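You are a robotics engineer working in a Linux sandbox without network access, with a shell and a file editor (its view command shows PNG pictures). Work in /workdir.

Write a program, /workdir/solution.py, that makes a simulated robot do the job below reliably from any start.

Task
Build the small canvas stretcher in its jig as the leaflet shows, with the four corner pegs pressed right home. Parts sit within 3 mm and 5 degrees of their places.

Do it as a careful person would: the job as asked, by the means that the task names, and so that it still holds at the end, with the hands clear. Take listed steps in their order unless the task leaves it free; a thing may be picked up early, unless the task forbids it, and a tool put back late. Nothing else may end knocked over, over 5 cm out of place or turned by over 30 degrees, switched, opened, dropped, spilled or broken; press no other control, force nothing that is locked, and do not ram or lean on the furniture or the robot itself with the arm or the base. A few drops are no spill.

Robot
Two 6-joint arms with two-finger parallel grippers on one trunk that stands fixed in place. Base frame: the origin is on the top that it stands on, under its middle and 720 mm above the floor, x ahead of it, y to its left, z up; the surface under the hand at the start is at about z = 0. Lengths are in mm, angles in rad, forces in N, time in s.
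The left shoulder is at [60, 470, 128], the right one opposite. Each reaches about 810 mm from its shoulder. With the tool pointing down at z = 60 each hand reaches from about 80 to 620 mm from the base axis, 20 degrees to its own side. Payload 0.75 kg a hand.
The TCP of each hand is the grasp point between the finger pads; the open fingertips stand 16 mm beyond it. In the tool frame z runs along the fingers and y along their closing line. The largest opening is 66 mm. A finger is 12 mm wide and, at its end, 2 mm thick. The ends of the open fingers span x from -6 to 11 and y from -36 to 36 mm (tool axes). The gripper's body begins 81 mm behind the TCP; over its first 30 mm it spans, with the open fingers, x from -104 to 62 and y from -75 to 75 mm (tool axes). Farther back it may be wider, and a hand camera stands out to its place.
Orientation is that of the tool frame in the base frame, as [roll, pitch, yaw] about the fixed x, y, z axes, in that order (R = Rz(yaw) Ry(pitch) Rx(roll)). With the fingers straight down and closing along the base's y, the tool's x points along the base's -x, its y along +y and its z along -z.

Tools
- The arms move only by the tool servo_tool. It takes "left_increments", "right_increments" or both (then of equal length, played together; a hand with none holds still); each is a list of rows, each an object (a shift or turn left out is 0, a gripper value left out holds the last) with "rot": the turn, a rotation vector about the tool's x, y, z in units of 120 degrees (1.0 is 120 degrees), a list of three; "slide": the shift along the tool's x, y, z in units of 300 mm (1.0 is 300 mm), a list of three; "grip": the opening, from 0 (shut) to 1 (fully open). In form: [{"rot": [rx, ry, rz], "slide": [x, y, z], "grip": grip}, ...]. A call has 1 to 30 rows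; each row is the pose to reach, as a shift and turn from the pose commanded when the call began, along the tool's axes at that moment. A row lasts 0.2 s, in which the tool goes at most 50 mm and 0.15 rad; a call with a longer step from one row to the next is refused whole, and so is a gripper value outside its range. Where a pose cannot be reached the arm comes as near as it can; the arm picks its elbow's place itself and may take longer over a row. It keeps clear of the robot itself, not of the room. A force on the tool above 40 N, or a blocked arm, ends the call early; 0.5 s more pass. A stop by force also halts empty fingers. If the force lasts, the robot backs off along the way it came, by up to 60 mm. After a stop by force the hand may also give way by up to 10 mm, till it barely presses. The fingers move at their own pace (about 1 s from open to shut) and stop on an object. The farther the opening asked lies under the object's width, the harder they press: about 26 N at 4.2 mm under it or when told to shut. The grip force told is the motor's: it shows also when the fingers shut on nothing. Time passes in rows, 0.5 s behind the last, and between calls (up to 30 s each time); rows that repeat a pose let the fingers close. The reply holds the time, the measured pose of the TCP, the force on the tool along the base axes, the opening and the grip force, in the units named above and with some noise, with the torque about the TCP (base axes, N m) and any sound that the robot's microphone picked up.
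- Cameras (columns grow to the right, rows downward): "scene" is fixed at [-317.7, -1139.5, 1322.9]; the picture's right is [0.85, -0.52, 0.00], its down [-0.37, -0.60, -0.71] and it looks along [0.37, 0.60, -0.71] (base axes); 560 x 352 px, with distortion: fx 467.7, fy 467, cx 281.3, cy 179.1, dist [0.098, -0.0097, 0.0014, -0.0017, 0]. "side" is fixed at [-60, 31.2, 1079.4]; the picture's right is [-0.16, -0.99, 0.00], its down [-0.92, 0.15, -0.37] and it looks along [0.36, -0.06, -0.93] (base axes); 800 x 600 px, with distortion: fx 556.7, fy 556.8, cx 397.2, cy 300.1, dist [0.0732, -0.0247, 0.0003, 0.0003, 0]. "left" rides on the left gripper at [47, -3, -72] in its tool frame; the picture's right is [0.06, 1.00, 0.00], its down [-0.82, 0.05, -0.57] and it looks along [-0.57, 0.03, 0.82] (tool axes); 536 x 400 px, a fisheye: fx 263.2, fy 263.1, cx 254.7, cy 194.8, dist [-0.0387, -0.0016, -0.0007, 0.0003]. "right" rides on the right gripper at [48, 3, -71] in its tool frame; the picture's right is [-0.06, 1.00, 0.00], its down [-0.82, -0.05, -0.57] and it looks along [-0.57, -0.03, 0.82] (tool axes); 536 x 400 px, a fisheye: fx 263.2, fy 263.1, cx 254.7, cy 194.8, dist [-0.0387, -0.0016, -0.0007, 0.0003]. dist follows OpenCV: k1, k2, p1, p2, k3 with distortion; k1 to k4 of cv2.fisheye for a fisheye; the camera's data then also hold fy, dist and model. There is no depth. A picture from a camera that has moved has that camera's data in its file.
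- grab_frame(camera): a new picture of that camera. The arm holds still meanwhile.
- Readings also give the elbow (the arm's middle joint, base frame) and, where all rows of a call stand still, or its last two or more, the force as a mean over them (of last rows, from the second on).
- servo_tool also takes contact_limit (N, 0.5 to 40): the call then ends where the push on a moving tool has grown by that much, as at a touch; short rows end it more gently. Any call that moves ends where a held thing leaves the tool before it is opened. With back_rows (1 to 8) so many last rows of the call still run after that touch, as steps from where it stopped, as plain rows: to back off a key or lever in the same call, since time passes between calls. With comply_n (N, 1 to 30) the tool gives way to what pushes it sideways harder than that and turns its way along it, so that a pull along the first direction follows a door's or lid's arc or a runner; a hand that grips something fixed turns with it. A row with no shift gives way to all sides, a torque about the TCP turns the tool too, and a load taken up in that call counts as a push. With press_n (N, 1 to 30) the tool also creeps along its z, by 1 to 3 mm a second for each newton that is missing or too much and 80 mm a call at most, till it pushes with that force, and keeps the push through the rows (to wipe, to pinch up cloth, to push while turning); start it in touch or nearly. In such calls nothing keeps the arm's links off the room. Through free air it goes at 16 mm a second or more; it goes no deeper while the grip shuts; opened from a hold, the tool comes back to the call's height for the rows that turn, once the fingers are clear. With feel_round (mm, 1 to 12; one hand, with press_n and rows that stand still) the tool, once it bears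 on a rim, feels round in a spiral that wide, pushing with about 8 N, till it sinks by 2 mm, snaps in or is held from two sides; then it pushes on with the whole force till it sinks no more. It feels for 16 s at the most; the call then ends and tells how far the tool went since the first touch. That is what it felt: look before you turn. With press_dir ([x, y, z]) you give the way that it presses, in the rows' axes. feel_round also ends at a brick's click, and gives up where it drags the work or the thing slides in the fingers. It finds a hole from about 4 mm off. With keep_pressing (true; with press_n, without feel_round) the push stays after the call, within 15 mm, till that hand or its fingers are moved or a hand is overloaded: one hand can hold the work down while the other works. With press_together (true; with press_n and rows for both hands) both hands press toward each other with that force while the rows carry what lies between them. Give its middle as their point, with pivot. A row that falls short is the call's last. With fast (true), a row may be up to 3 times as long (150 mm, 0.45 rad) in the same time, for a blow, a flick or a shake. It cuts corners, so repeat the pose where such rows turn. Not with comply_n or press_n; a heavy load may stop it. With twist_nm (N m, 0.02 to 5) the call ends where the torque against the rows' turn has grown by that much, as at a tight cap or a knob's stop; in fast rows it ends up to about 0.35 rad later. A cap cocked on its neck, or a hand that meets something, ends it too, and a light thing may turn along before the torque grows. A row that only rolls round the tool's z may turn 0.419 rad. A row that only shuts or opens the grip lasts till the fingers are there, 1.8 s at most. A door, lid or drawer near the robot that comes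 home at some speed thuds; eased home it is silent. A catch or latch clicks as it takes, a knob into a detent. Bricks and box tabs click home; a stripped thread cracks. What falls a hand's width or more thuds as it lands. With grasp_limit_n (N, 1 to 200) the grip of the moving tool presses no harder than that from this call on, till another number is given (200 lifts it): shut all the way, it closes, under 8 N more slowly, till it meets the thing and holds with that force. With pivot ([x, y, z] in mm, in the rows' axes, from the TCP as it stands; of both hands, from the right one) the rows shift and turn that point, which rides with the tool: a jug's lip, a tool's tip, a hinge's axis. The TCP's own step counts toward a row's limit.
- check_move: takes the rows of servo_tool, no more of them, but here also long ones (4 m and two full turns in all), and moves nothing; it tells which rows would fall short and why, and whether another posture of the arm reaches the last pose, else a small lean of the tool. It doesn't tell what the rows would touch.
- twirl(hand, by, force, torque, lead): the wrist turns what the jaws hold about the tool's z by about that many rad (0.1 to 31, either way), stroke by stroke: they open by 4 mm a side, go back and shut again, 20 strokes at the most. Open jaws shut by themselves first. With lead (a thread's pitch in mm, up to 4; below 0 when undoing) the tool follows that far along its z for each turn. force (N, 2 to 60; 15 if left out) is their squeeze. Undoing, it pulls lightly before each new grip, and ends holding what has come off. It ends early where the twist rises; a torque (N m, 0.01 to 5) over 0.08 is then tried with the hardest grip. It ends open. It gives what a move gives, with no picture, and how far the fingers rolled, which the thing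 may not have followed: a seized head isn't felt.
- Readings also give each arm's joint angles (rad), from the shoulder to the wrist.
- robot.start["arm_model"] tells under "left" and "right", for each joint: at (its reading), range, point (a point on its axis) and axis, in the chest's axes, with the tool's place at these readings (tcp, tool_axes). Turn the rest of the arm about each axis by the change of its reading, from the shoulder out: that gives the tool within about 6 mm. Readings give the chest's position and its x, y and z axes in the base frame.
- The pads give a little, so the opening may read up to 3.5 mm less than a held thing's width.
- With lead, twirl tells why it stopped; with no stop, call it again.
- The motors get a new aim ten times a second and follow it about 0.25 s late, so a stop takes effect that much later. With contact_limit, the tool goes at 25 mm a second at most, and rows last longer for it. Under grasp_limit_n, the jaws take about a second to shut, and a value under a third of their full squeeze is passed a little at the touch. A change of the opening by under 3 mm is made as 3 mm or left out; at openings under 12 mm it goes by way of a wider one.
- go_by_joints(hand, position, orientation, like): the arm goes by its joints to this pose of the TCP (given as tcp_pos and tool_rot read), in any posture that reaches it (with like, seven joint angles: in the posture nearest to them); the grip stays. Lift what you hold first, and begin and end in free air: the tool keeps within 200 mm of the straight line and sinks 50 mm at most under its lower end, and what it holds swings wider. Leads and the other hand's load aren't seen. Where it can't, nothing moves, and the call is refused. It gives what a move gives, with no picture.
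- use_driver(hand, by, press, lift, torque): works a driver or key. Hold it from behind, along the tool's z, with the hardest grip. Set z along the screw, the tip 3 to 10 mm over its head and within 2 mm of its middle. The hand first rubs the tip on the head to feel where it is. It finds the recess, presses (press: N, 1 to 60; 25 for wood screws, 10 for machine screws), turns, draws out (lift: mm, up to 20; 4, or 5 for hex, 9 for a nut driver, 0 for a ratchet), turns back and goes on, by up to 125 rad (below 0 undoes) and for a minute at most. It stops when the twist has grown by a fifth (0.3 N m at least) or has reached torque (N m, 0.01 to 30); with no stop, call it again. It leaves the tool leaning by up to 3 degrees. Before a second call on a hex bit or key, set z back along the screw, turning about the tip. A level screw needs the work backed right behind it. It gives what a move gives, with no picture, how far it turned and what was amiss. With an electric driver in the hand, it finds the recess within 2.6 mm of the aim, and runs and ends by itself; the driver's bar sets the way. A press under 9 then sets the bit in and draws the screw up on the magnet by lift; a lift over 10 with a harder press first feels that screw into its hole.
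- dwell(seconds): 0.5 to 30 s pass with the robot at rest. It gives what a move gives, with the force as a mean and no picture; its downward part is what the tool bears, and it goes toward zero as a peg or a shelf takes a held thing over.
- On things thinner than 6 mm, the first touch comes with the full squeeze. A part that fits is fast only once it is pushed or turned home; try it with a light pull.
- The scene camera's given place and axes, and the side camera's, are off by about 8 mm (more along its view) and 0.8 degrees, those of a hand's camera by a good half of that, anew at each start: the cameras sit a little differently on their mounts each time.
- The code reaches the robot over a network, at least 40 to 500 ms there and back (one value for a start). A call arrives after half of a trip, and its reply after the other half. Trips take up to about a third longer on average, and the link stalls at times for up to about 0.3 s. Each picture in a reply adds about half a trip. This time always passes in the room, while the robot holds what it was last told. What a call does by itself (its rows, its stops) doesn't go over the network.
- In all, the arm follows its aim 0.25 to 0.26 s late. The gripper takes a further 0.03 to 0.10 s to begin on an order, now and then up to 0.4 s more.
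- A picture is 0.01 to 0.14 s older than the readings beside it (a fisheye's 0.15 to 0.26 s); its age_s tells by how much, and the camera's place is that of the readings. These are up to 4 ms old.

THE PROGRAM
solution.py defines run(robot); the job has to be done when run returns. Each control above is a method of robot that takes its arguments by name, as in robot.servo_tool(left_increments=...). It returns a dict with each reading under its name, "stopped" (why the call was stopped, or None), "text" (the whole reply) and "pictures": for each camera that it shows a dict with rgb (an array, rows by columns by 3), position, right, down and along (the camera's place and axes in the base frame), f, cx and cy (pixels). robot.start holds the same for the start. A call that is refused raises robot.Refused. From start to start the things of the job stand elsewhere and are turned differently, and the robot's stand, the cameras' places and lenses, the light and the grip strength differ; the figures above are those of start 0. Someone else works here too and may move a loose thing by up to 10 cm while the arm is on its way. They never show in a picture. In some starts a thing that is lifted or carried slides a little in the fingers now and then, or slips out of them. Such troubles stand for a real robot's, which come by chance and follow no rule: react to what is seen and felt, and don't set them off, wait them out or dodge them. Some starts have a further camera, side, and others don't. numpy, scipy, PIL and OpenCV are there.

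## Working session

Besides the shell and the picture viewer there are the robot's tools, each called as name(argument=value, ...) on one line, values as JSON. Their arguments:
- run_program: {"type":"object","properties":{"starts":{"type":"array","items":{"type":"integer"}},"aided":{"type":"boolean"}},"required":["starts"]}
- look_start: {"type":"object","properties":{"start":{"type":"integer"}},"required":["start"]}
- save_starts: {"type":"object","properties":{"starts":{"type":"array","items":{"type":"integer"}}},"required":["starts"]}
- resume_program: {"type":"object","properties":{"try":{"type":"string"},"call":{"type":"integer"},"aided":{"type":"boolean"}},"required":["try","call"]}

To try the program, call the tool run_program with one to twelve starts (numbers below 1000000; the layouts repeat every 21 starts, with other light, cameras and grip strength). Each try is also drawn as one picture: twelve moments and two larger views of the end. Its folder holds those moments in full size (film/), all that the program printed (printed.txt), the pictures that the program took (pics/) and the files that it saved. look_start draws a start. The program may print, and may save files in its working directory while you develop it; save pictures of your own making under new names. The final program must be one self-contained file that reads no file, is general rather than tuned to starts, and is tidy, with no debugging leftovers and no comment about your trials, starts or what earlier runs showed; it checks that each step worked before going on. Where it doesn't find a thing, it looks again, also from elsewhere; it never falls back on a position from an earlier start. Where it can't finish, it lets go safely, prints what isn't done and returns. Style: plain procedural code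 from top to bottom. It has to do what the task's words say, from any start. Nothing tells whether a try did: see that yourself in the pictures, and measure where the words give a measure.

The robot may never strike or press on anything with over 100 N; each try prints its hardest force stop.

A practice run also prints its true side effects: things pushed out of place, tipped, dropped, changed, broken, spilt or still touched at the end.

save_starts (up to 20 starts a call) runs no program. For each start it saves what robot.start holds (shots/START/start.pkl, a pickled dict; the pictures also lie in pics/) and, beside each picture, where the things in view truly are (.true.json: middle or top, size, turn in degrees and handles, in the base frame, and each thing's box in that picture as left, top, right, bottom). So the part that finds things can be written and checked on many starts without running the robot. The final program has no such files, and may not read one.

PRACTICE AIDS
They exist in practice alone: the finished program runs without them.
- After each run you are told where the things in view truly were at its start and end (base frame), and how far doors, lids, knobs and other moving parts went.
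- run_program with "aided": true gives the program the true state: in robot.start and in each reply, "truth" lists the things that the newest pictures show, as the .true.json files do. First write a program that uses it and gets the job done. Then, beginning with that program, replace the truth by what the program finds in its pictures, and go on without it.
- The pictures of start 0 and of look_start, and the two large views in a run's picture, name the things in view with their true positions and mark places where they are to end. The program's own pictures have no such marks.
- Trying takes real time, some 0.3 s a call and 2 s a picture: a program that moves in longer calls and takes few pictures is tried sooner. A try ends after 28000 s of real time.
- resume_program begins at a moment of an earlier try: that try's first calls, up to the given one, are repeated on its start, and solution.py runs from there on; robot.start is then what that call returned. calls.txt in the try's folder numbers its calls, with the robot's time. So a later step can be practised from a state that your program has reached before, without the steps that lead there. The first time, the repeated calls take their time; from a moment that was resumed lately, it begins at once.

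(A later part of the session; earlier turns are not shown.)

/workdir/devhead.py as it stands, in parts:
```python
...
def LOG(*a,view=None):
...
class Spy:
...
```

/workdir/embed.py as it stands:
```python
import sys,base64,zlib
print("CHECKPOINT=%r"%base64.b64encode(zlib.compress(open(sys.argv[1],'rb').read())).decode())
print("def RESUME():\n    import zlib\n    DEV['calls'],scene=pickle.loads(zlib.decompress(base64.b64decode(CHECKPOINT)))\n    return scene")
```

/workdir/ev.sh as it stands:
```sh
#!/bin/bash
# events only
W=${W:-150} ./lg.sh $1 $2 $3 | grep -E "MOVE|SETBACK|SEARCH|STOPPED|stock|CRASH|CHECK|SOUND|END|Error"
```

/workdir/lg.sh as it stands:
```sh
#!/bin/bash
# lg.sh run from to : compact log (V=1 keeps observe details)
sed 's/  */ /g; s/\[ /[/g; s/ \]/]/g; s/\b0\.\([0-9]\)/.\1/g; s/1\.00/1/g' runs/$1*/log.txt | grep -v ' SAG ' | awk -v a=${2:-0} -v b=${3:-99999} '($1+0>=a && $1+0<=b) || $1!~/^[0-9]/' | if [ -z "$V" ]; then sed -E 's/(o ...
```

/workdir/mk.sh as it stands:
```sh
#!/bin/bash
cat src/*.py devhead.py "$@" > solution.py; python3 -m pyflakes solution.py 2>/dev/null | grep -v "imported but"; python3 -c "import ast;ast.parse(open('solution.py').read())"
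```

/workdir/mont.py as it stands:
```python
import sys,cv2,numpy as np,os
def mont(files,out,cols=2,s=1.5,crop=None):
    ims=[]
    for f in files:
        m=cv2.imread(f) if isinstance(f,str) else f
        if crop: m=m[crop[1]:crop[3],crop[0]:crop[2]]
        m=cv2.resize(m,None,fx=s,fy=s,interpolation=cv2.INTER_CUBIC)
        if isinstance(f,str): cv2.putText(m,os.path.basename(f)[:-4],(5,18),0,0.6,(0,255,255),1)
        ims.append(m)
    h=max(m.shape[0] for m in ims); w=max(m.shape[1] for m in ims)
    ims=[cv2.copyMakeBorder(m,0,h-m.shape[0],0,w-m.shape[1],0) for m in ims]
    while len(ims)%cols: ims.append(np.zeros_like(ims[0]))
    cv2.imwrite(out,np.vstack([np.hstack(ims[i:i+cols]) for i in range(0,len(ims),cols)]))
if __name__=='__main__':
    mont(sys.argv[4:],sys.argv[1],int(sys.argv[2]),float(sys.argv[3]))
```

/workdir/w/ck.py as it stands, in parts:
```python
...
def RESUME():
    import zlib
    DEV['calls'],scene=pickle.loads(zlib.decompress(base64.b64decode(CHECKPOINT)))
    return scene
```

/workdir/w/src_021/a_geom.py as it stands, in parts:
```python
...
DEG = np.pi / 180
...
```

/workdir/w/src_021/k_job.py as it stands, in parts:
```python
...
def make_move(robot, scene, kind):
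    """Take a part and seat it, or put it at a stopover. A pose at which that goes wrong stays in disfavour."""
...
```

```bash
cd /workdir; ./lg.sh 022_start9; ls runs/022_start9 runs/022_start9/pics | head -60
```

```text
402 710 observe cross cr:153/1/1 thing [-2.83 .56 -.04 -0. -.01 .17] #1
405 719 at grasp [-.98 -.33 -.5] [.2 -.9 -2.3]
406 720 closed [-.88 -.02 -.11] [-.1 -.1 -.9] 29.20
408 722 observe cross cr:123/1/1 thing [-1.11 -.09 .99 .03 -.34 .05] #2
408 722 Z [259.67 392.28 31.88] pitch -.09 ends [139.27 392.75 31.77 379.27 392.01 32.15] [-2.1 1.8 -.1]
410 725 observe cross cr:125/1/1 thing [-1.58 -.06 1.04 .3 4.31 .09] #3
410 725 Z [260.7 391.53 44.76] pitch -5.14 ends [139.79 392.41 34.08 378.82 390.98 55.59] [1.5 -.2 -1.8]
412 727 observe cross cr:130/1/1 thing [-1.89 -.12 1.06 .31 12.3 .12] #4
412 727 Z [260.02 391.87 58.51] pitch -13.12 ends [139.6 392.41 30.97 373.33 391.8 85.45] [-1.2 .8 -.1]
414 730 observe cross cr:132/.99/1 thing [-3.16 .26 1.86 .4 18.5 .15] #5
414 730 Z [259.97 391.6 69.97] pitch -18.90 ends [142.05 392.08 30.85 369.11 391.52 108.59] [-2.4 -.1 -.8]
416 732 LOAD SEARCH .29 .86 [2.31 -.05 -.31 -.18 6.23 .03]
416 732 observe cross cr:111/1/1 thing [-.04 -0. -.08 .01 .25 -.02] #6
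416 732 Z [259.2 392.39 81.76] pitch -25.33 ends [142.44 392.52 28.32 359.38 392.65 130.98] [-1.8 -.3 -3.5]
418 736 observe cross cr:105/.97/1 thing [.4 -.61 -.62 -.14 5.33 -.28] #7
418 736 Z [259.09 393.04 92.93] pitch -30.80 ends [146.51 393.09 28.36 352.66 393.24 151.25] [.6 .1 -.1]
420 738 observe cross cr:102/.98/1 thing [.29 -.6 -.73 -.14 10.47 -.13] #8
420 738 Z [259.09 392.63 105.49] pitch -35.93 ends [151.16 392.37 30.99 345.49 393.09 171.83] [-1. 1.1 -2.7]
422 741 observe cross cr:99/.96/1 thing [.01 -.64 -.9 -.12 14.77 .07] #9
422 741 Z [259.36 392.55 118.26] pitch -40.35 ends [156.28 392.05 35.45 339.18 393.29 190.84] [-.4 -.2 .2]
422 741 lifted [-.4 -.2 .2] 29.20
423 741 observe cross cr:99/.96/1 thing [.04 -.63 -.89 -.14 14.77 .09] #10
runs/022_start9:
calls.txt
film
film.png
log.txt
pics
printed.txt
solution.py
v001.jpg
v002.jpg
v003.jpg
v004.jpg
v005.jpg
v006.jpg
v007.jpg
v008.jpg
v009.jpg
v010.jpg

runs/022_start9/pics:
441_right.json
441_right.png
450_left.json
450_left.png
456_left.json
456_left.png
458_left.json
458_left.png
460_left.json
460_left.png
462_left.json
462_left.png
465_left.json
465_left.png
467_left.json
467_left.png
469_left.json
469_left.png
471_left.json
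471_left.png
472_left.json
472_left.png
```

```bash
cd /workdir; ls runs/022_start9/film; python3 mont.py w/m.png 2 0.9 runs/022_start9/v002.jpg runs/022_start9/v006.jpg; 
```

```text
00_0s.png
01_29s.png
02_73s.png
03_106s.png
04_135s.png
05_169s.png
06_240s.png
07_302s.png
08_380s.png
09_477s.png
10_659s.png
11_742s.png
```

View /workdir/runs/022_start9/film.png

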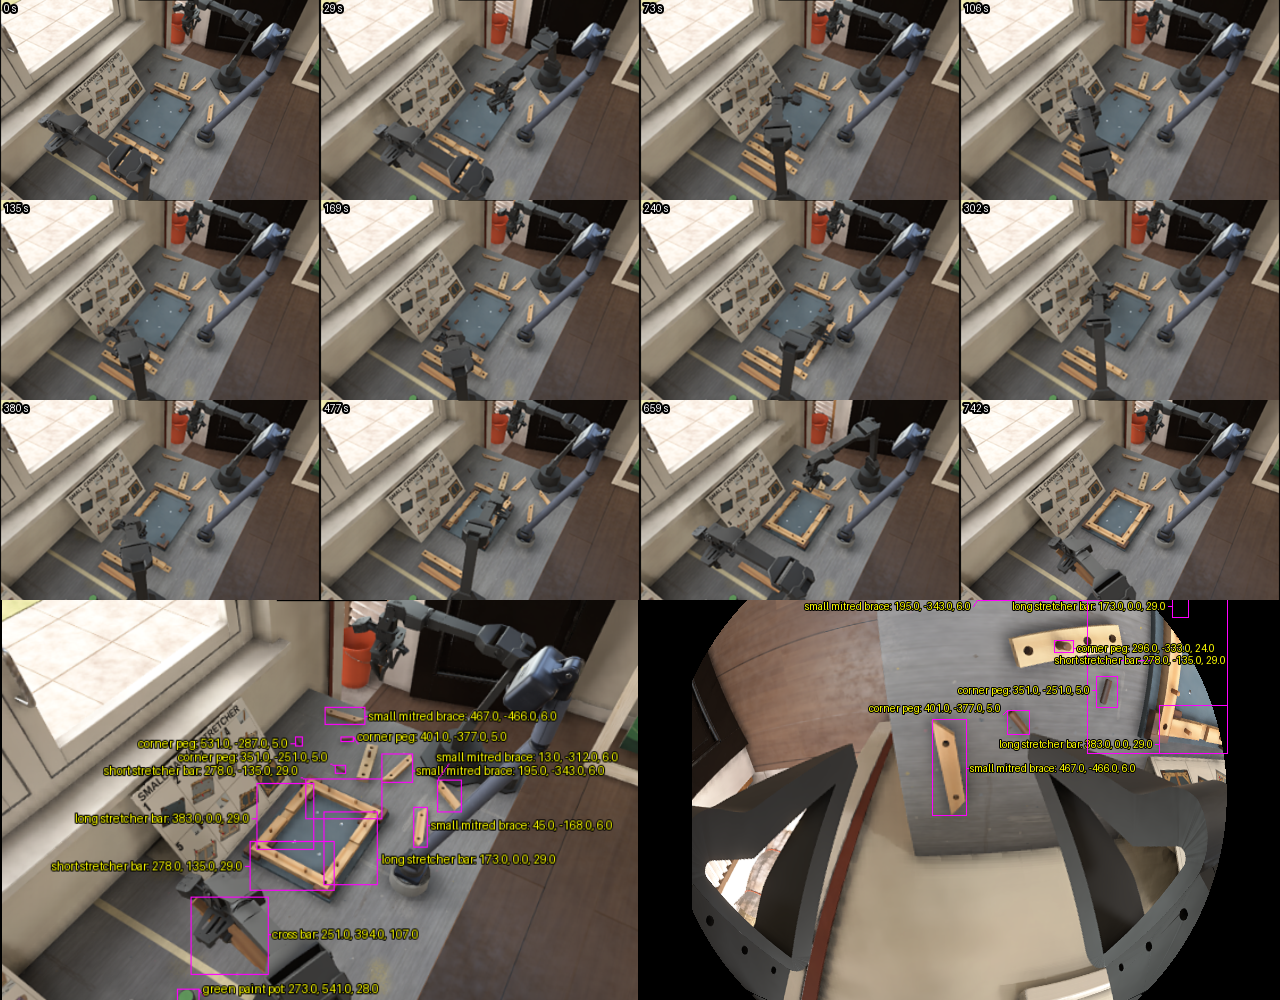

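View /workdir/w/m.png

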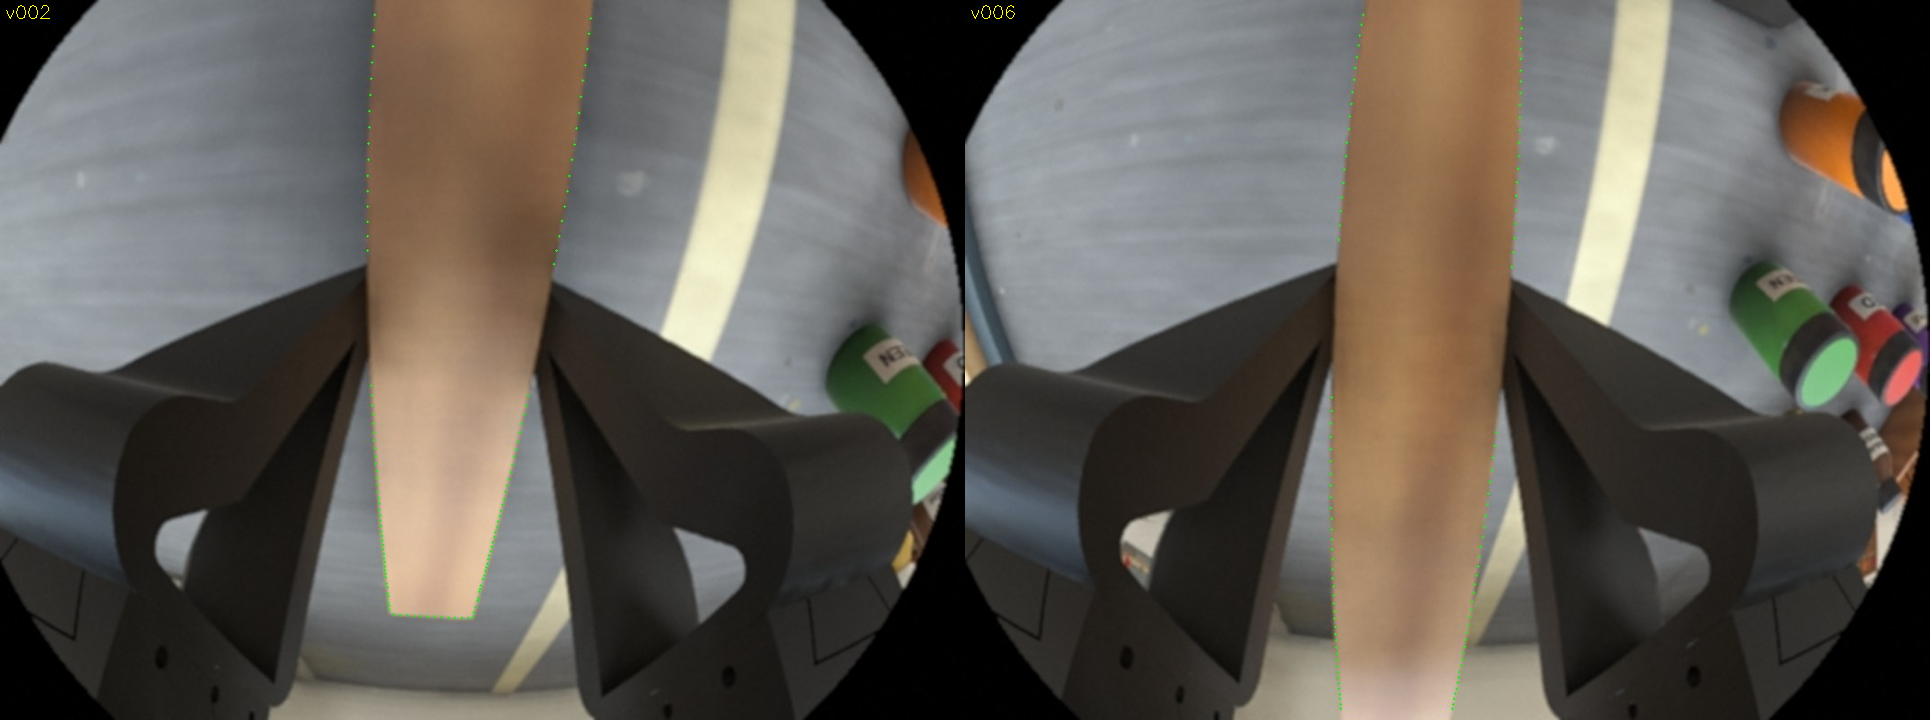

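```bash
cd /workdir; ls runs/022_start9/*.png; cat runs/022_start9/printed.txt | head; tail -5 runs/022_start9/calls.txt | cut -c1-250
```

```text
runs/022_start9/film.png
419 738.4 s servo_tool
420 738.6 s grab_frame
421 741.0 s servo_tool
422 741.2 s grab_frame
423 741.6 s grab_frame
```

```bash
cd /workdir; ls shots/9/pics shots/3/pics; python3 - <<'E'
import cv2,glob
from PIL import Image
print(Image.open('runs/022_start9/film/11_742s.png').size)
a=cv2.imread('shots/9/pics/000_scene.png'); print(a.shape)
b=cv2.imread('start0/pics/000_side.png')
cv2.imwrite('w/a.png',cv2.resize(a,None,fx=2.5,fy=2.5,interpolation=cv2.INTER_CUBIC))
E
```

```text
shots/3/pics:
000_left.json
000_left.png
000_left.true.json
000_right.json
000_right.png
000_right.true.json
000_scene.json
000_scene.png
000_scene.true.json
000_side.json
000_side.png
000_side.true.json

shots/9/pics:
000_left.json
000_left.png
000_left.true.json
000_right.json
000_right.png
000_right.true.json
000_scene.json
000_scene.png
000_scene.true.json
000_side.json
000_side.png
000_side.true.json
(640, 400)
(352, 560, 3)
```

View /workdir/w/a.png

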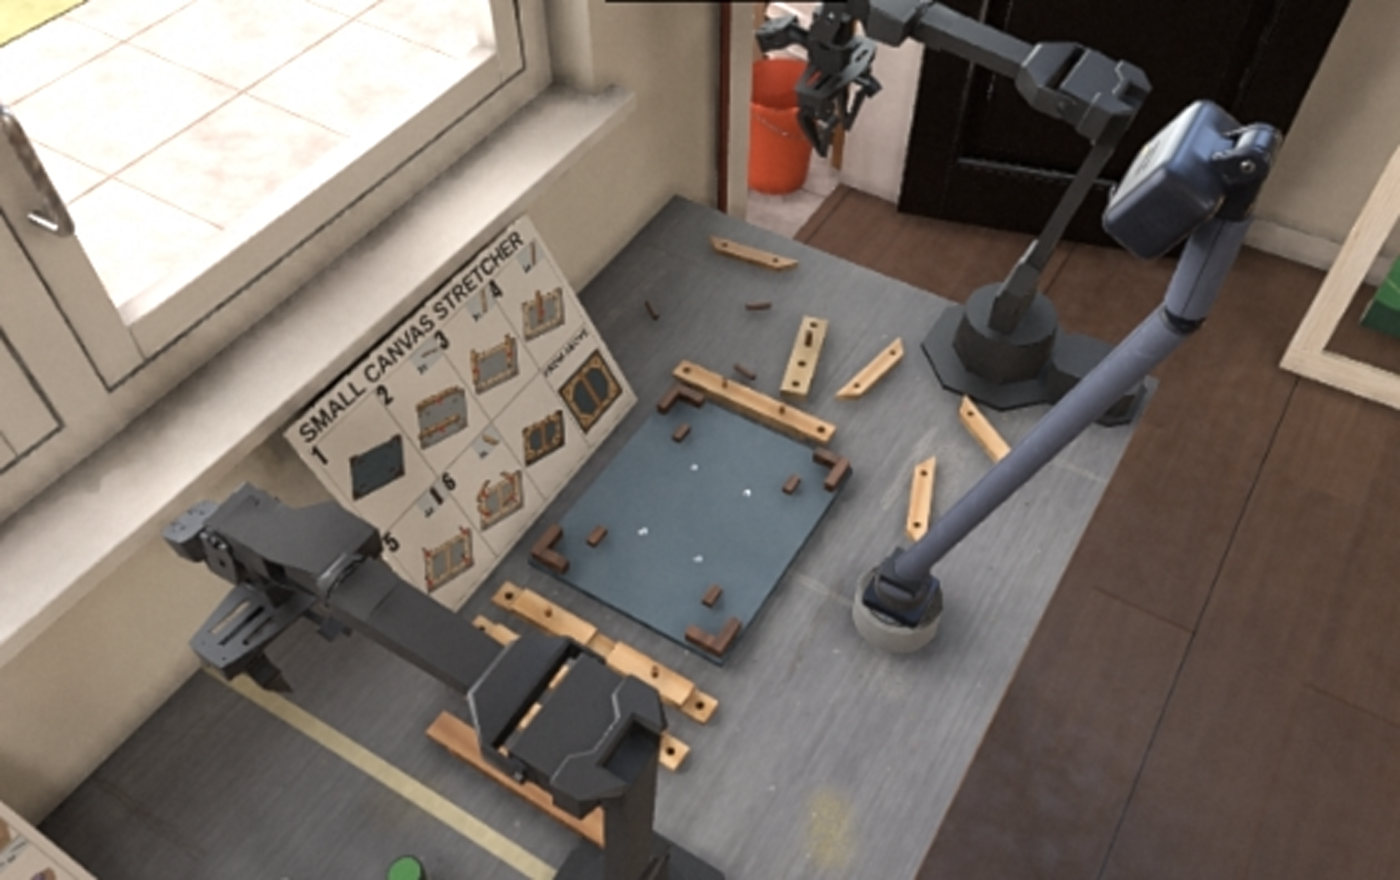

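```bash
cd /workdir; ./ev.sh 021_start1 | head -70
```

```text
76 117 MOVE long left [304.25 221.83 -.02] [223.7 .73 12.] True 0 0 2.00
87 147 LOAD SEARCH .82 .82 [-.16 -.09 .85 -.22 -.14 .12]
90 154 SETBACK the long bar has shifted too far in the fingers
95 161 MOVE long left [222.08 .43 153.25] [223.7 .73 12.] True 1 0 1.76
99 170 SETBACK the long bar has shifted too far in the fingers
104 177 MOVE long left [222.66 2.26 153.56] [140. 2.37 0.] False 0 0 4.08
123 211 MOVE long left [136.76 3.51 -.01] [223.7 .73 12.] True 0 0 1.96
162 283 MOVE long left [324.7 275.85 -.04] [433.68 4.01 12.] True 0 0 2.72
193 344 MOVE short left [420.93 322.5 -.05] [326.58 137.35 12.] True 0 0 1.17
197 354 SETBACK a short bar is not where it was
234 403 stock [('short', ([421., 322., -0.]))] -> [('short', ([411., 258., 0.]))]
238 412 MOVE short left [410.57 257.65 0.] [326.58 137.35 12.] True 0 0 1.18
252 438 LOAD SEARCH .80 .80 [-.09 .01 -.01 .04 -.06 -0.]
252 438 SETBACK the short bar has shifted too far in the fingers
257 447 MOVE short left [327.16 134. 158.] [340. 282.37 0.] False 0 0 2.67
277 481 MOVE short right [144.51 -203.81 -.03] [330.8 -132.62 12.] True 0 0 1.22
291 507 SETBACK the short bar has shifted too far in the fingers
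296 514 MOVE short right [331.56 -131.33 155.21] [330.8 -132.62 12.] True 1 0 1.33
321 566 MOVE short left [337.41 283.36 -.02] [326.58 137.35 12.] True 0 0 1.25
336 599 SETBACK the short bar has shifted too far in the fingers
341 606 MOVE short left [328.23 134.26 154.4] [326.58 137.35 12.] True 0 0 2.79
348 621 LOAD SEARCH .46 .71 [-1.72 .07 -4.01 .21 -.22 .07]
365 654 MOVE cross left [390.63 416.06 -.01] [328.69 2.37 12.] True 0 0 1.15
379 683 SETBACK the cross bar has shifted too far in the fingers
384 690 MOVE cross left [323.57 2.59 150.67] [340. 282.37 0.] False 1 0 2.99
402 720 MOVE cross left [338.92 284.09 -.04] [328.69 2.37 12.] True 0 0 1.24
417 752 SETBACK the cross bar has shifted too far in the fingers
422 759 MOVE cross left [327.08 4.59 148.55] [340. 282.37 0.] False 1 0 3.12
441 794 MOVE cross left [337.41 284.05 -.05] [328.69 2.37 12.] True 10 9 1.37
479 883 MOVE peg right [367.76 -300.27 5.] [100. -157.63 18.] False 45 45 3.22
491 908 LOAD SEARCH .47 .47 [-.67 -.06 .47 -.02 -.21 0.]
509 940 MOVE peg right [99.23 -160.63 18.] [435.79 -130.97 30.] True 0 0 .33
544 1020 SOUND heard: snap
551 1029 MOVE peg right [493.36 -244.77 5.] [100. -117.63 18.] False 30 60 3.72
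583 1104 MOVE peg right [99.08 -120.44 17.99] [225.81 -134.26 30.] True 0 0 .33
623 1190 SOUND heard: snap
630 1199 MOVE peg right [498.95 -286.75 5.02] [100. 202.37 18.] False 30 60 3.96
664 1279 MOVE peg left [98.06 198.71 18.01] [431.56 138.99 30.] True 0 0 .33
678 1307 LOAD SEARCH .67 .82 [-2.77 -1.1 -.6 5.44 -14.93 0.]
681 1314 LOAD SEARCH .00 .75 [3.12 1.42 7.03 -5.32 14.29 .02]
684 1322 LOAD SEARCH .61 .77 [-7.18 -2.73 -2.74 8.74 -23.88 -.06]
696 1347 SETBACK the corner peg could not be lined up
701 1354 MOVE peg left [420.98 146.4 112.53] [220. 242.37 18.] False 24 26 1.62
704 1358 LOAD SEARCH .60 .70 [6.61 2.4 -7.48 -8.94 24.45 .06]
719 1385 MOVE peg left [220.67 241.69 18.] [221.59 135.71 30.] True 0 0 .33
754 1460 SOUND heard: snap
763 1475 MOVE peg right [520.75 -393.95 5.] [308.69 2.05 48.] False 30 60 4.12
775 1499 LOAD SEARCH .68 .68 [-1.05 -.09 .89 .06 -.49 0.]
797 1542 MOVE peg left [308.89 2.16 47.99] [431.56 138.99 30.] True 0 0 .34
834 1622 SOUND heard: snap
843 1636 MOVE brace right [296.89 -363.99 -.01] [405.32 -101.45 30.] True 0 0 1.14
879 1704 MOVE brace right [188.34 -352.97 -.02] [255.34 -103.79 30.] True 10 9 1.59
910 1767 CHECK right hand would fall short: row 12 (row 12: the arm would meet the robot's body; short by 32.0 mm and .0 rad; no clear posture reaches
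912 1767 CHECK right hand would fall short: row 12 (row 12: the arm would meet the robot's body; short by 14.0 mm and .0 rad; no clear posture reaches
914 1767 CHECK right hand would fall short: row 12 (row 12: the arm would meet the robot's body; short by 49.0 mm and .0 rad; no clear posture reaches
916 1767 CHECK right hand would fall short: row 12 (row 12: the arm would meet the robot's body; short by 45.0 mm and .0 rad; no clear posture reaches
918 1767 CHECK right hand would fall short: row 12 (row 12: the arm would meet the robot's body; short by 52.0 mm and .0 rad; no clear posture reaches
920 1767 CHECK right hand would fall short: row 12 (row 12: the arm would meet the robot's body; short by 33.0 mm and .0 rad; no clear posture reaches
922 1767 CHECK right hand would fall short: row 12 (row 12: the arm would meet the robot's body; short by 49.0 mm and .0 rad; no clear posture reaches
924 1767 CHECK right hand would fall short: row 12 (row 12: the arm would meet the robot's body; short by 31.0 mm and .0 rad; no clear posture reaches
927 1767 MOVE brace right [55.35 -312.63 -.02] [252.06 106.18 30.] True 22 19 4.77
946 1866 SETBACK the right arm is held up
951 1873 MOVE brace right [251.92 127.4 65.38] [252.06 106.18 30.] True 19 19 2.09
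959 1888 SETBACK the right arm is held up
964 1894 MOVE brace right [249.17 102.05 55.83] [60. 122.37 0.] False 22 26 3.10
966 1901 STOPPED servo_tool stopped in row 14 (right hand): the held thing left the tool; the commanded pose is now the measured one
966 1901 SETBACK the right arm was stopped on its way
1005 1958 stock [('short', ([421., 322., -0.])), ('brace', ([207., 111., 100.]))] -> []
1039 2023 stock [('short', ([421., 322., -0.])), ('brace', ([207., 111., 100.]))] -> []
1041 2023 MOVE brace right [627.93 -312.61 -.08] [100. -157.63 0.] False 42 42 5.61
```

```bash
cd /workdir; ./ev.sh 021_start6 | head -70
```

```text
76 106 MOVE long left [338.52 206.68 -.03] [226.77 -2.97 12.] True 0 0 2.03
108 170 MOVE long left [246.06 255.78 -.04] [436.77 -3.08 12.] True 10 10 2.50
122 198 SETBACK the long bar has shifted too far in the fingers
127 204 MOVE long left [437.4 -1.46 129.56] [260. 236.97 0.] False 8 9 4.67
145 232 MOVE long left [258.44 238.22 -.06] [436.77 -3.08 12.] True 10 10 2.54
159 258 SETBACK the long bar has shifted too far in the fingers
164 264 MOVE long left [437.25 2.41 128.69] [260. 236.97 0.] False 7 10 4.84
182 293 MOVE long left [258.47 238.07 .01] [436.77 -3.08 12.] True 20 20 2.60
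216 354 MOVE short left [393.34 344.41 -.03] [331.84 131.97 12.] True 0 0 1.17
220 362 SETBACK a short bar is not where it was
257 407 stock [('short', ([393., 344., -0.]))] -> [('short', ([466., 315., -0.]))]
261 416 MOVE short left [465.98 315.15 -.02] [331.84 131.97 12.] True 0 0 1.17
272 437 LOAD SEARCH .74 .74 [.13 .17 .64 .39 .02 -.17]
297 482 MOVE short right [334.2 -226.83 -.04] [331.7 -138.03 12.] True 0 0 1.18
331 542 MOVE cross left [416.18 433.73 -.02] [331.77 -3.03 12.] True 0 0 1.19
345 568 LOAD SEARCH .79 .79 [-.76 -.08 .12 -0. -.11 -.05]
345 568 SETBACK the cross bar has shifted too far in the fingers
350 577 MOVE cross left [327.77 -4.39 147.94] [340. 276.97 0.] False 1 0 3.03
368 605 MOVE cross left [338.03 278.33 -.02] [331.77 -3.03 12.] True 0 0 1.27
383 634 SETBACK the cross bar has shifted too far in the fingers
388 641 MOVE cross left [336.07 -4.54 146.91] [340. 276.97 0.] False 0 0 3.13
407 674 MOVE cross left [338.57 278.49 -.02] [331.77 -3.03 12.] True 10 10 1.37
422 703 SETBACK the cross bar has shifted too far in the fingers
427 710 MOVE cross left [333.11 -3.45 148.46] [331.77 -3.03 12.] True 9 10 1.40
431 719 LOAD SEARCH .79 .79 [-.86 -0. .1 .03 -.24 -.01]
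431 719 SETBACK the cross bar has shifted too far in the fingers
436 727 MOVE cross left [326.59 -1.44 125.47] [340. 276.97 0.] False 11 10 3.15
454 755 MOVE cross left [338.84 277.95 -.02] [331.77 -3.03 12.] True 10 10 1.40
468 780 LOAD SEARCH .75 .75 [-1.73 -.13 .35 -.08 -.15 -.09]
468 780 SETBACK the cross bar has shifted too far in the fingers
473 788 MOVE cross left [328.37 -3.26 146.29] [340. 276.97 0.] False 9 9 3.62
491 816 MOVE cross left [340.12 278.61 -.02] [331.77 -3.03 12.] True 10 10 1.79
506 846 SETBACK the cross bar has shifted too far in the fingers
511 852 MOVE cross left [334.42 -.44 119.48] [340. 276.97 0.] False 10 9 3.71
530 886 MOVE cross left [338.87 278.8 -.03] [331.77 -3.03 12.] True 0 0 1.87
564 954 LOAD SEARCH .78 .78 [-1.21 -.08 .31 .04 -.08 -.07]
579 990 LOAD SEARCH .74 .74 [-1.53 -.06 .41 .03 -.13 -.05]
592 1028 SETBACK the cross bar does not go in
597 1034 MOVE cross left [335.01 -8.15 126.49] [331.77 -3.03 12.] True 3 5 1.44
622 1083 MOVE peg right [431.57 -357.74 23.97] [226.7 -137.97 30.] True 0 0 .32
643 1120 LOAD SEARCH .60 .61 [-.16 1.66 6.74 -7.82 -2.15 -.01]
652 1147 SOUND heard: snap
669 1176 MOVE peg right [428.34 -316.6 23.97] [436.7 -138.08 30.] True 0 0 .33
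706 1252 SOUND heard: snap
713 1259 MOVE peg right [520.48 -313.01 5.] [180. 236.97 18.] False 45 45 2.89
747 1327 MOVE peg left [180.3 237.29 18.] [436.84 131.92 30.] True 0 0 .35
780 1394 SOUND heard: snap
789 1408 MOVE peg right [584.88 -274.69 5.02] [540. -363.03 5.] False 20 19 11.41
801 1433 LOAD SEARCH .53 .54 [-.07 .28 .19 2. 7.88 -.01]
804 1440 LOAD SEARCH .60 .60 [.02 -.07 -.04 .01 -.13 0.]
807 1446 LOAD SEARCH .60 .62 [-.17 -.09 .99 -1.92 -7.44 .02]
819 1464 MOVE peg right [539.06 -362.91 4.99] [180. 236.97 18.] False 32 60 6.35
823 1476 SETBACK a corner peg is not where it was
863 1529 stock [('short', ([393., 344., -0.])), ('peg', ([539., -363., 5.]))] -> [('peg', ([537., -365., 5.]))]
865 1529 MOVE peg right [536.92 -364.92 4.99] [180. 236.97 18.] False 32 60 6.41
877 1560 LOAD SEARCH .72 .81 [1.04 -.62 .29 -1.45 7.95 -.02]
894 1594 SETBACK the corner peg did not stay where it was put
933 1645 stock [('short', ([393., 344., -0.])), ('peg', ([539., -363., 5.])), ('peg', ([180., 234., 18.]))] -> []
967 1703 stock [('short', ([393., 344., -0.])), ('peg', ([539., -363., 5.])), ('peg', ([180., 234., 18.]))] -> [('peg', ([150., -312., 5.]))]
967 1703 SETBACK no way was found to take a corner peg
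1005 1753 stock [('short', ([393., 344., -0.])), ('peg', ([539., -363., 5.])), ('peg', ([180., 234., 18.]))] -> []
1005 1753 SETBACK no way was found to take a corner peg
1043 1801 stock [('short', ([393., 344., -0.])), ('peg', ([539., -363., 5.])), ('peg', ([180., 234., 18.]))] -> []
1043 1801 SETBACK no way was found to take a corner peg
1081 1850 stock [('short', ([393., 344., -0.])), ('peg', ([539., -363., 5.])), ('peg', ([180., 234., 18.]))] -> []
1081 1850 SETBACK no way was found to take a corner peg
1119 1899 stock [('short', ([393., 344., -0.])), ('peg', ([539., -363., 5.])), ('peg', ([180., 234., 18.]))] -> []
1119 1899 SETBACK no way was found to take a corner peg
1157 1951 stock [('short', ([393., 344., -0.])), ('peg', ([539., -363., 5.])), ('peg', ([180., 234., 18.]))] -> []
1157 1951 SETBACK no way was found to take a corner peg
```

```bash
cd /workdir; W=170 ./lg.sh 021_start1 900 968 | grep -v CHECK; sed 's/  */ /g' runs/021_start1/log.txt | awk '$1>=938 && $1<=960' | grep SAG | cut -c1-200
```

```text
900 1748 poke [-.75 -1.01 10.91 -.78 .11 .07] [-1.1 -2.2 .6]
901 1753 wiggle [-.85 -1.26 2.96 -.3 .18 -.03] [-.9 -.7 -.3]
902 1758 wiggle [.09 .07 -.22 -.19 .05 -.01] [0. -1.3 2.7]
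903 1758 observe brace br:49/1/1 thing [-1.19 -.71 -3.24 -.04 .71 -.33] #164
903 1758 seated? [-.39 -.49 -.35 .07 .16 -.04]
909 1767 observe brace br:61/1/1 thing [.17 .01 -.34 -0. .05 -.01] #165
909 1767 seated? [-.22 -.49 -.69 .07 .21 -.05]
927 1767 MOVE brace right [55.35 -312.63 -.02] [252.06 106.18 30.] True 22 19 4.77
931 1830 observe brace br:103/1/1 thing [1.43 1.11 -.05 -0. -0. -.04] #166
935 1840 at grasp [.49 -2.47 1.35] [1.6 .8 -2.4]
937 1843 closed [.67 -2.48 1.45] [0. -2.5 3.3] 23.60
939 1848 lifted [.3 -1.7 .2] 23.20
940 1848 observe brace br:142/.93/.92 thing [.64 -.23 -.08 -.71 .81 -1.54] #167
944 1860 observe brace br:111/.95/.96 thing [.28 -.13 -.99 -.83 .24 -1.53] #168
944 1860 line up 0 [.12 3.88 0. -3.75 .84 1.5] height 32.86
946 1866 SETBACK the right arm is held up
951 1873 MOVE brace right [251.92 127.4 65.38] [252.06 106.18 30.] True 19 19 2.09
954 1876 observe brace br:108/.96/.92 thing [-.33 -.15 -1.17 -.52 3.96 -.36] #169
954 1876 line up 0 [-.66 4.84 0. -5.31 3.64 2.58] height 18.42
957 1882 observe brace br:99/.99/1 thing [-.11 -.1 -.24 -.48 6.37 .37] #170
957 1882 line up 1 [1.33 13.7 0. 1.32 .75 2.95] height -.93
959 1888 SETBACK the right arm is held up
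964 1894 MOVE brace right [249.17 102.05 55.83] [60. 122.37 0.] False 22 26 3.10
966 1901 STOPPED servo_tool stopped in row 14 (right hand): the held thing left the tool; the commanded pose is now the measured one
966 1901 SETBACK the right arm was stopped on its way
946 1866 SAG right [ 1.3 0.69 1.04 -0.16 1.07 -2.61] [ 8.39 11.45 -25.6 7.86 44.4 -12.24] 21.15
956 1882 SAG right [ 1.32 0.68 1.12 -0.23 0.97 -2.53] [ 7.37 -11.4 -6.21 -3.06 -10.68 -7.35] 14.56
959 1888 SAG right [ 1.33 0.66 1.18 -0.28 0.91 -2.48] [ 6.04 16.79 1.51 1.08 -12.06 0.96] 21.66
```

```bash
cd /workdir; d=runs/021_start1; python3 mont.py w/m.png 2 0.75 $d/v165.jpg $d/v168.jpg $d/v169.jpg $d/v170.jpg
```

```text
(no output)
```

View /workdir/w/m.png

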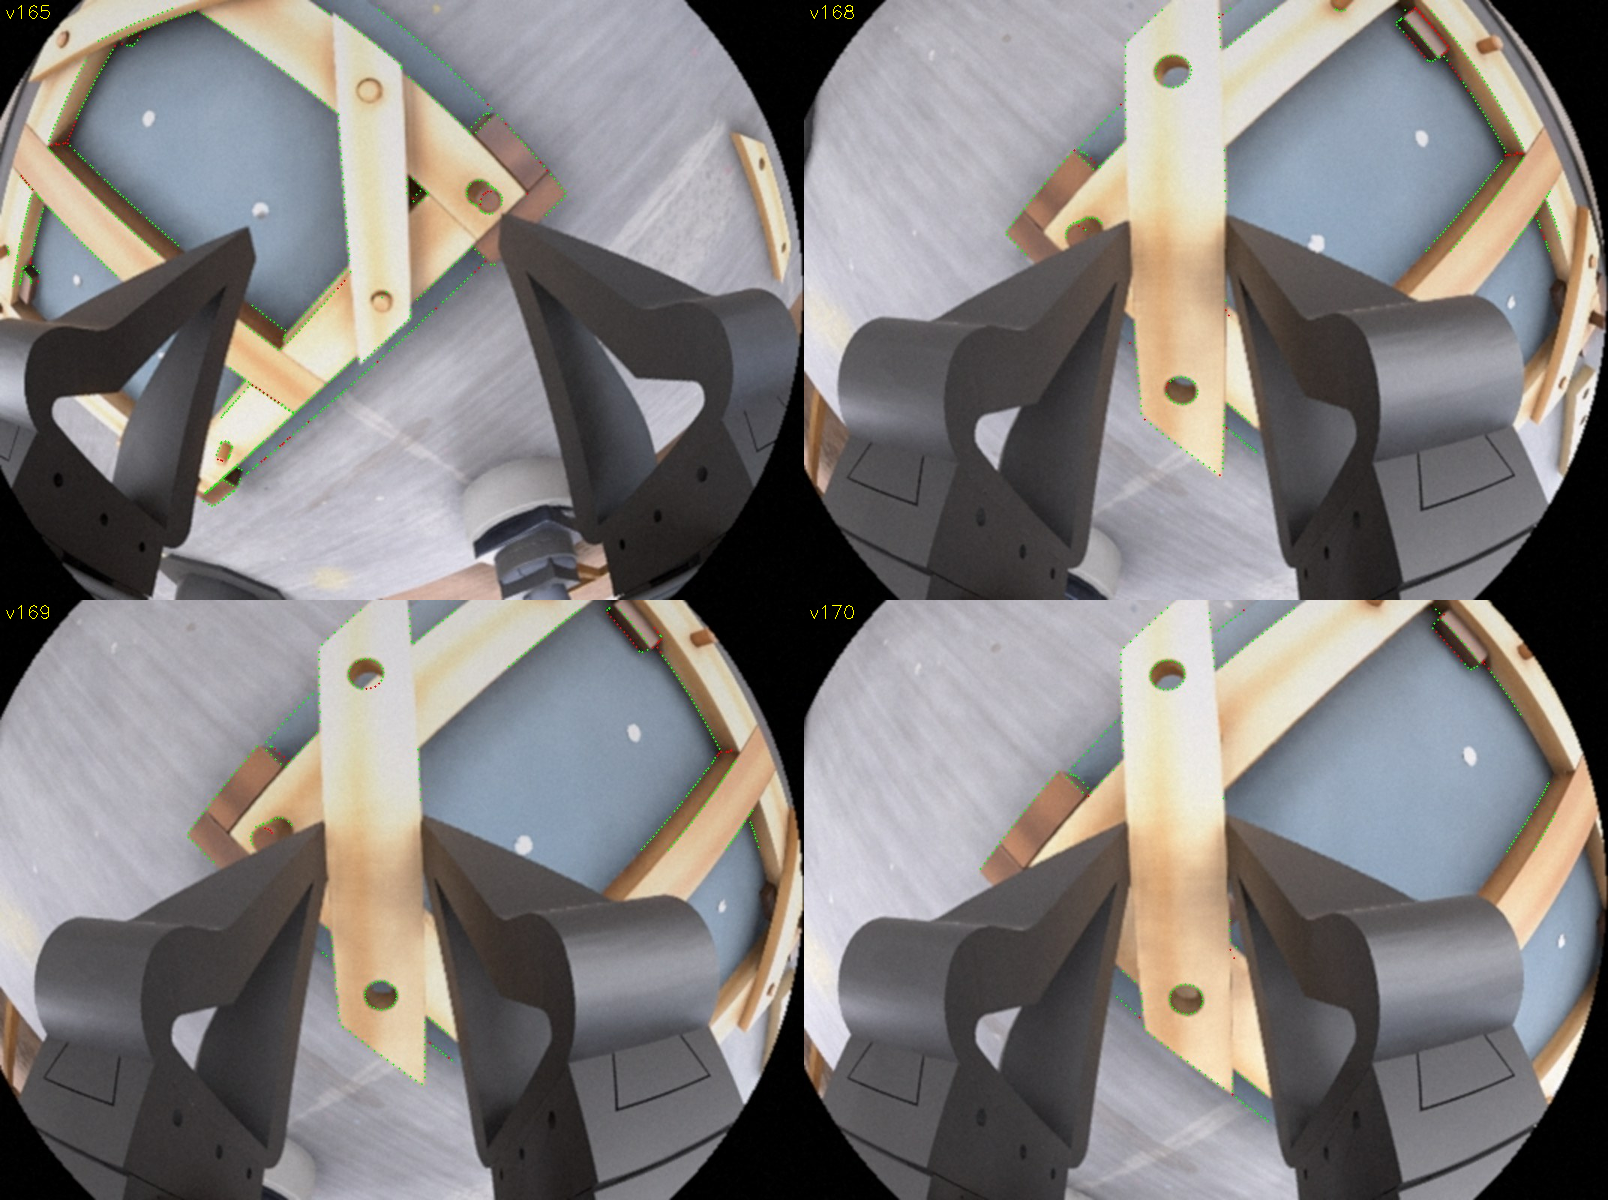

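```bash
cd /workdir; ls runs/021_start1/*.pkl | tr '\n' ' '; python3 embed.py runs/021_start1/s909.pkl > w/ck.py; cat > x7.py <<'E'
def run(robot):
    robot=Spy(robot); scene=RESUME()
    global take_readings
    tr=take_readings
    def spy(arm,reply):
        tr(arm,reply)
        LOG('TEXT',reply['text'][:700].replace('\n',' | '))
    take_readings=spy
    global play
    pl=play
    def play(robot,arm,aims,opening=None,**o):
        r=pl(robot,arm,aims,opening,**o)
        LOG('DIFF',arm['aim'],(arm['read']-arm['aim']-arm['sag'])*1000,arm['force'])
        return r
    try: make_move(robot,scene,'brace')
    except Setback as e: LOG('SETBACK',e)
    LOG(scene['arms'][1]['offset']/DEG,scene['arms'][1]['local']/DEG)
E
./mk.sh w/ck.py x7.py
```

```text
runs/021_start1/s103.pkl runs/021_start1/s1039.pkl runs/021_start1/s1044.pkl runs/021_start1/s1083.pkl runs/021_start1/s1089.pkl runs/021_start1/s1128.pkl runs/021_start1/s1133.pkl runs/021_start1/s1172.pkl runs/021_start1/s1177.pkl runs/021_start1/s121.pkl runs/021_start1/s1216.pkl runs/021_start1/s1221.pkl runs/021_start1/s1260.pkl runs/021_start1/s1265.pkl runs/021_start1/s1304.pkl runs/021_start1/s1309.pkl runs/021_start1/s1348.pkl runs/021_start1/s1353.pkl runs/021_start1/s1392.pkl runs/021_start1/s1398.pkl runs/021_start1/s1437.pkl runs/021_start1/s1442.pkl runs/021_start1/s1481.pkl runs/021_start1/s1486.pkl runs/021_start1/s1525.pkl runs/021_start1/s1531.pkl runs/021_start1/s1570.pkl runs/021_start1/s1576.pkl runs/021_start1/s160.pkl runs/021_start1/s1615.pkl runs/021_start1/s1623.pkl runs/021_start1/s1694.pkl runs/021_start1/s1699.pkl runs/021_start1/s1738.pkl runs/021_start1/s1744.pkl runs/021_start1/s1783.pkl runs/021_start1/s1788.pkl runs/021_start1/s1827.pkl runs/021_start1/s1832.pkl runs/021_start1/s191.pkl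 runs/021_start1/s197.pkl runs/021_start1/s234.pkl runs/021_start1/s252.pkl runs/021_start1/s256.pkl runs/021_start1/s273.pkl runs/021_start1/s291.pkl runs/021_start1/s295.pkl runs/021_start1/s316.pkl runs/021_start1/s336.pkl runs/021_start1/s340.pkl runs/021_start1/s363.pkl runs/021_start1/s379.pkl runs/021_start1/s383.pkl runs/021_start1/s400.pkl runs/021_start1/s417.pkl runs/021_start1/s421.pkl runs/021_start1/s439.pkl runs/021_start1/s474.pkl runs/021_start1/s507.pkl runs/021_start1/s549.pkl runs/021_start1/s581.pkl runs/021_start1/s628.pkl runs/021_start1/s660.pkl runs/021_start1/s696.pkl runs/021_start1/s700.pkl runs/021_start1/s717.pkl runs/021_start1/s74.pkl runs/021_start1/s759.pkl runs/021_start1/s793.pkl runs/021_start1/s839.pkl runs/021_start1/s877.pkl runs/021_start1/s90.pkl runs/021_start1/s909.pkl runs/021_start1/s94.pkl runs/021_start1/s946.pkl runs/021_start1/s950.pkl runs/021_start1/s959.pkl runs/021_start1/s963.pkl runs/021_start1/s966.pkl runs/021_start1/s99.pkl 
```

resume_program(try="021_start1", call=909)

```text
start 1: the program ran to its end; ended at 1886 s after 37 calls; force stops 0; side effects: st brace0 is still touched; picture: runs/023_start1/film.png
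truly, at the start (base frame, mm): long stretcher bar middle [306.0, 221.0, 17.0], turned -2.0 degrees; short stretcher bar middle [425.0, 319.0, 17.0], turned 1.0 degrees; long stretcher bar middle [328.0, 273.0, 17.0], turned 0.0 degrees; short stretcher bar middle [142.0, -204.0, 17.0], turned 173.0 degrees; cross bar middle [393.0, 415.0, 9.0], turned 157.0 degrees; small mitred brace middle [48.0, -313.0, 6.0], turned 180.0 degrees; small mitred brace middle [184.0, -353.0, 6.0], turned 68.0 degrees; small mitred brace middle [293.0, -367.0, 6.0], turned -99.0 degrees; small mitred brace middle [621.0, -319.0, 6.0], turned -125.0 degrees; corner peg middle [490.0, -250.0, 5.0], turned 98.0 degrees; corner peg middle [496.0, -292.0, 5.0], turned 124.0 degrees; corner peg middle [364.0, -303.0, 5.0], turned -22.0 degrees; corner peg middle [516.0, -398.0, 5.0], turned 98.0 degrees; leaflet middle [597.0, 1.0, 133.0], turned -90.0 degrees; peg block middle [411.0, -296.0, 9.0], turned -101.0 degrees
truly, at the end (base frame, mm): long stretcher bar middle [223.0, 0.0, 29.0], turned -90.0 degrees; short stretcher bar middle [328.0, 135.0, 29.0], turned 0.0 degrees; long stretcher bar middle [433.0, 0.0, 29.0], turned -90.0 degrees; short stretcher bar middle [328.0, -135.0, 29.0], turned 0.0 degrees; cross bar middle [328.0, 0.0, 21.0], turned 0.0 degrees; small mitred brace middle [254.0, 113.0, 52.0], turned 48.0 degrees; small mitred brace middle [254.0, -105.0, 36.0], turned 135.0 degrees; small mitred brace middle [403.0, -105.0, 36.0], turned -135.0 degrees; small mitred brace middle [621.0, -319.0, 6.0], turned -125.0 degrees; corner peg middle [223.0, -135.0, 30.0], turned -174.0 degrees; corner peg middle [223.0, 135.0, 30.0], turned -3.0 degrees; corner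 peg middle [433.0, -135.0, 30.0], turned -119.0 degrees; corner peg middle [433.0, 135.0, 30.0], turned -163.0 degrees; green paint pot middle [323.0, 541.0, 28.0], turned -90.0 degrees; orange paint pot middle [243.0, 541.0, 28.0], turned -90.0 degrees; red paint pot middle [323.0, 613.0, 28.0], turned -90.0 degrees
```

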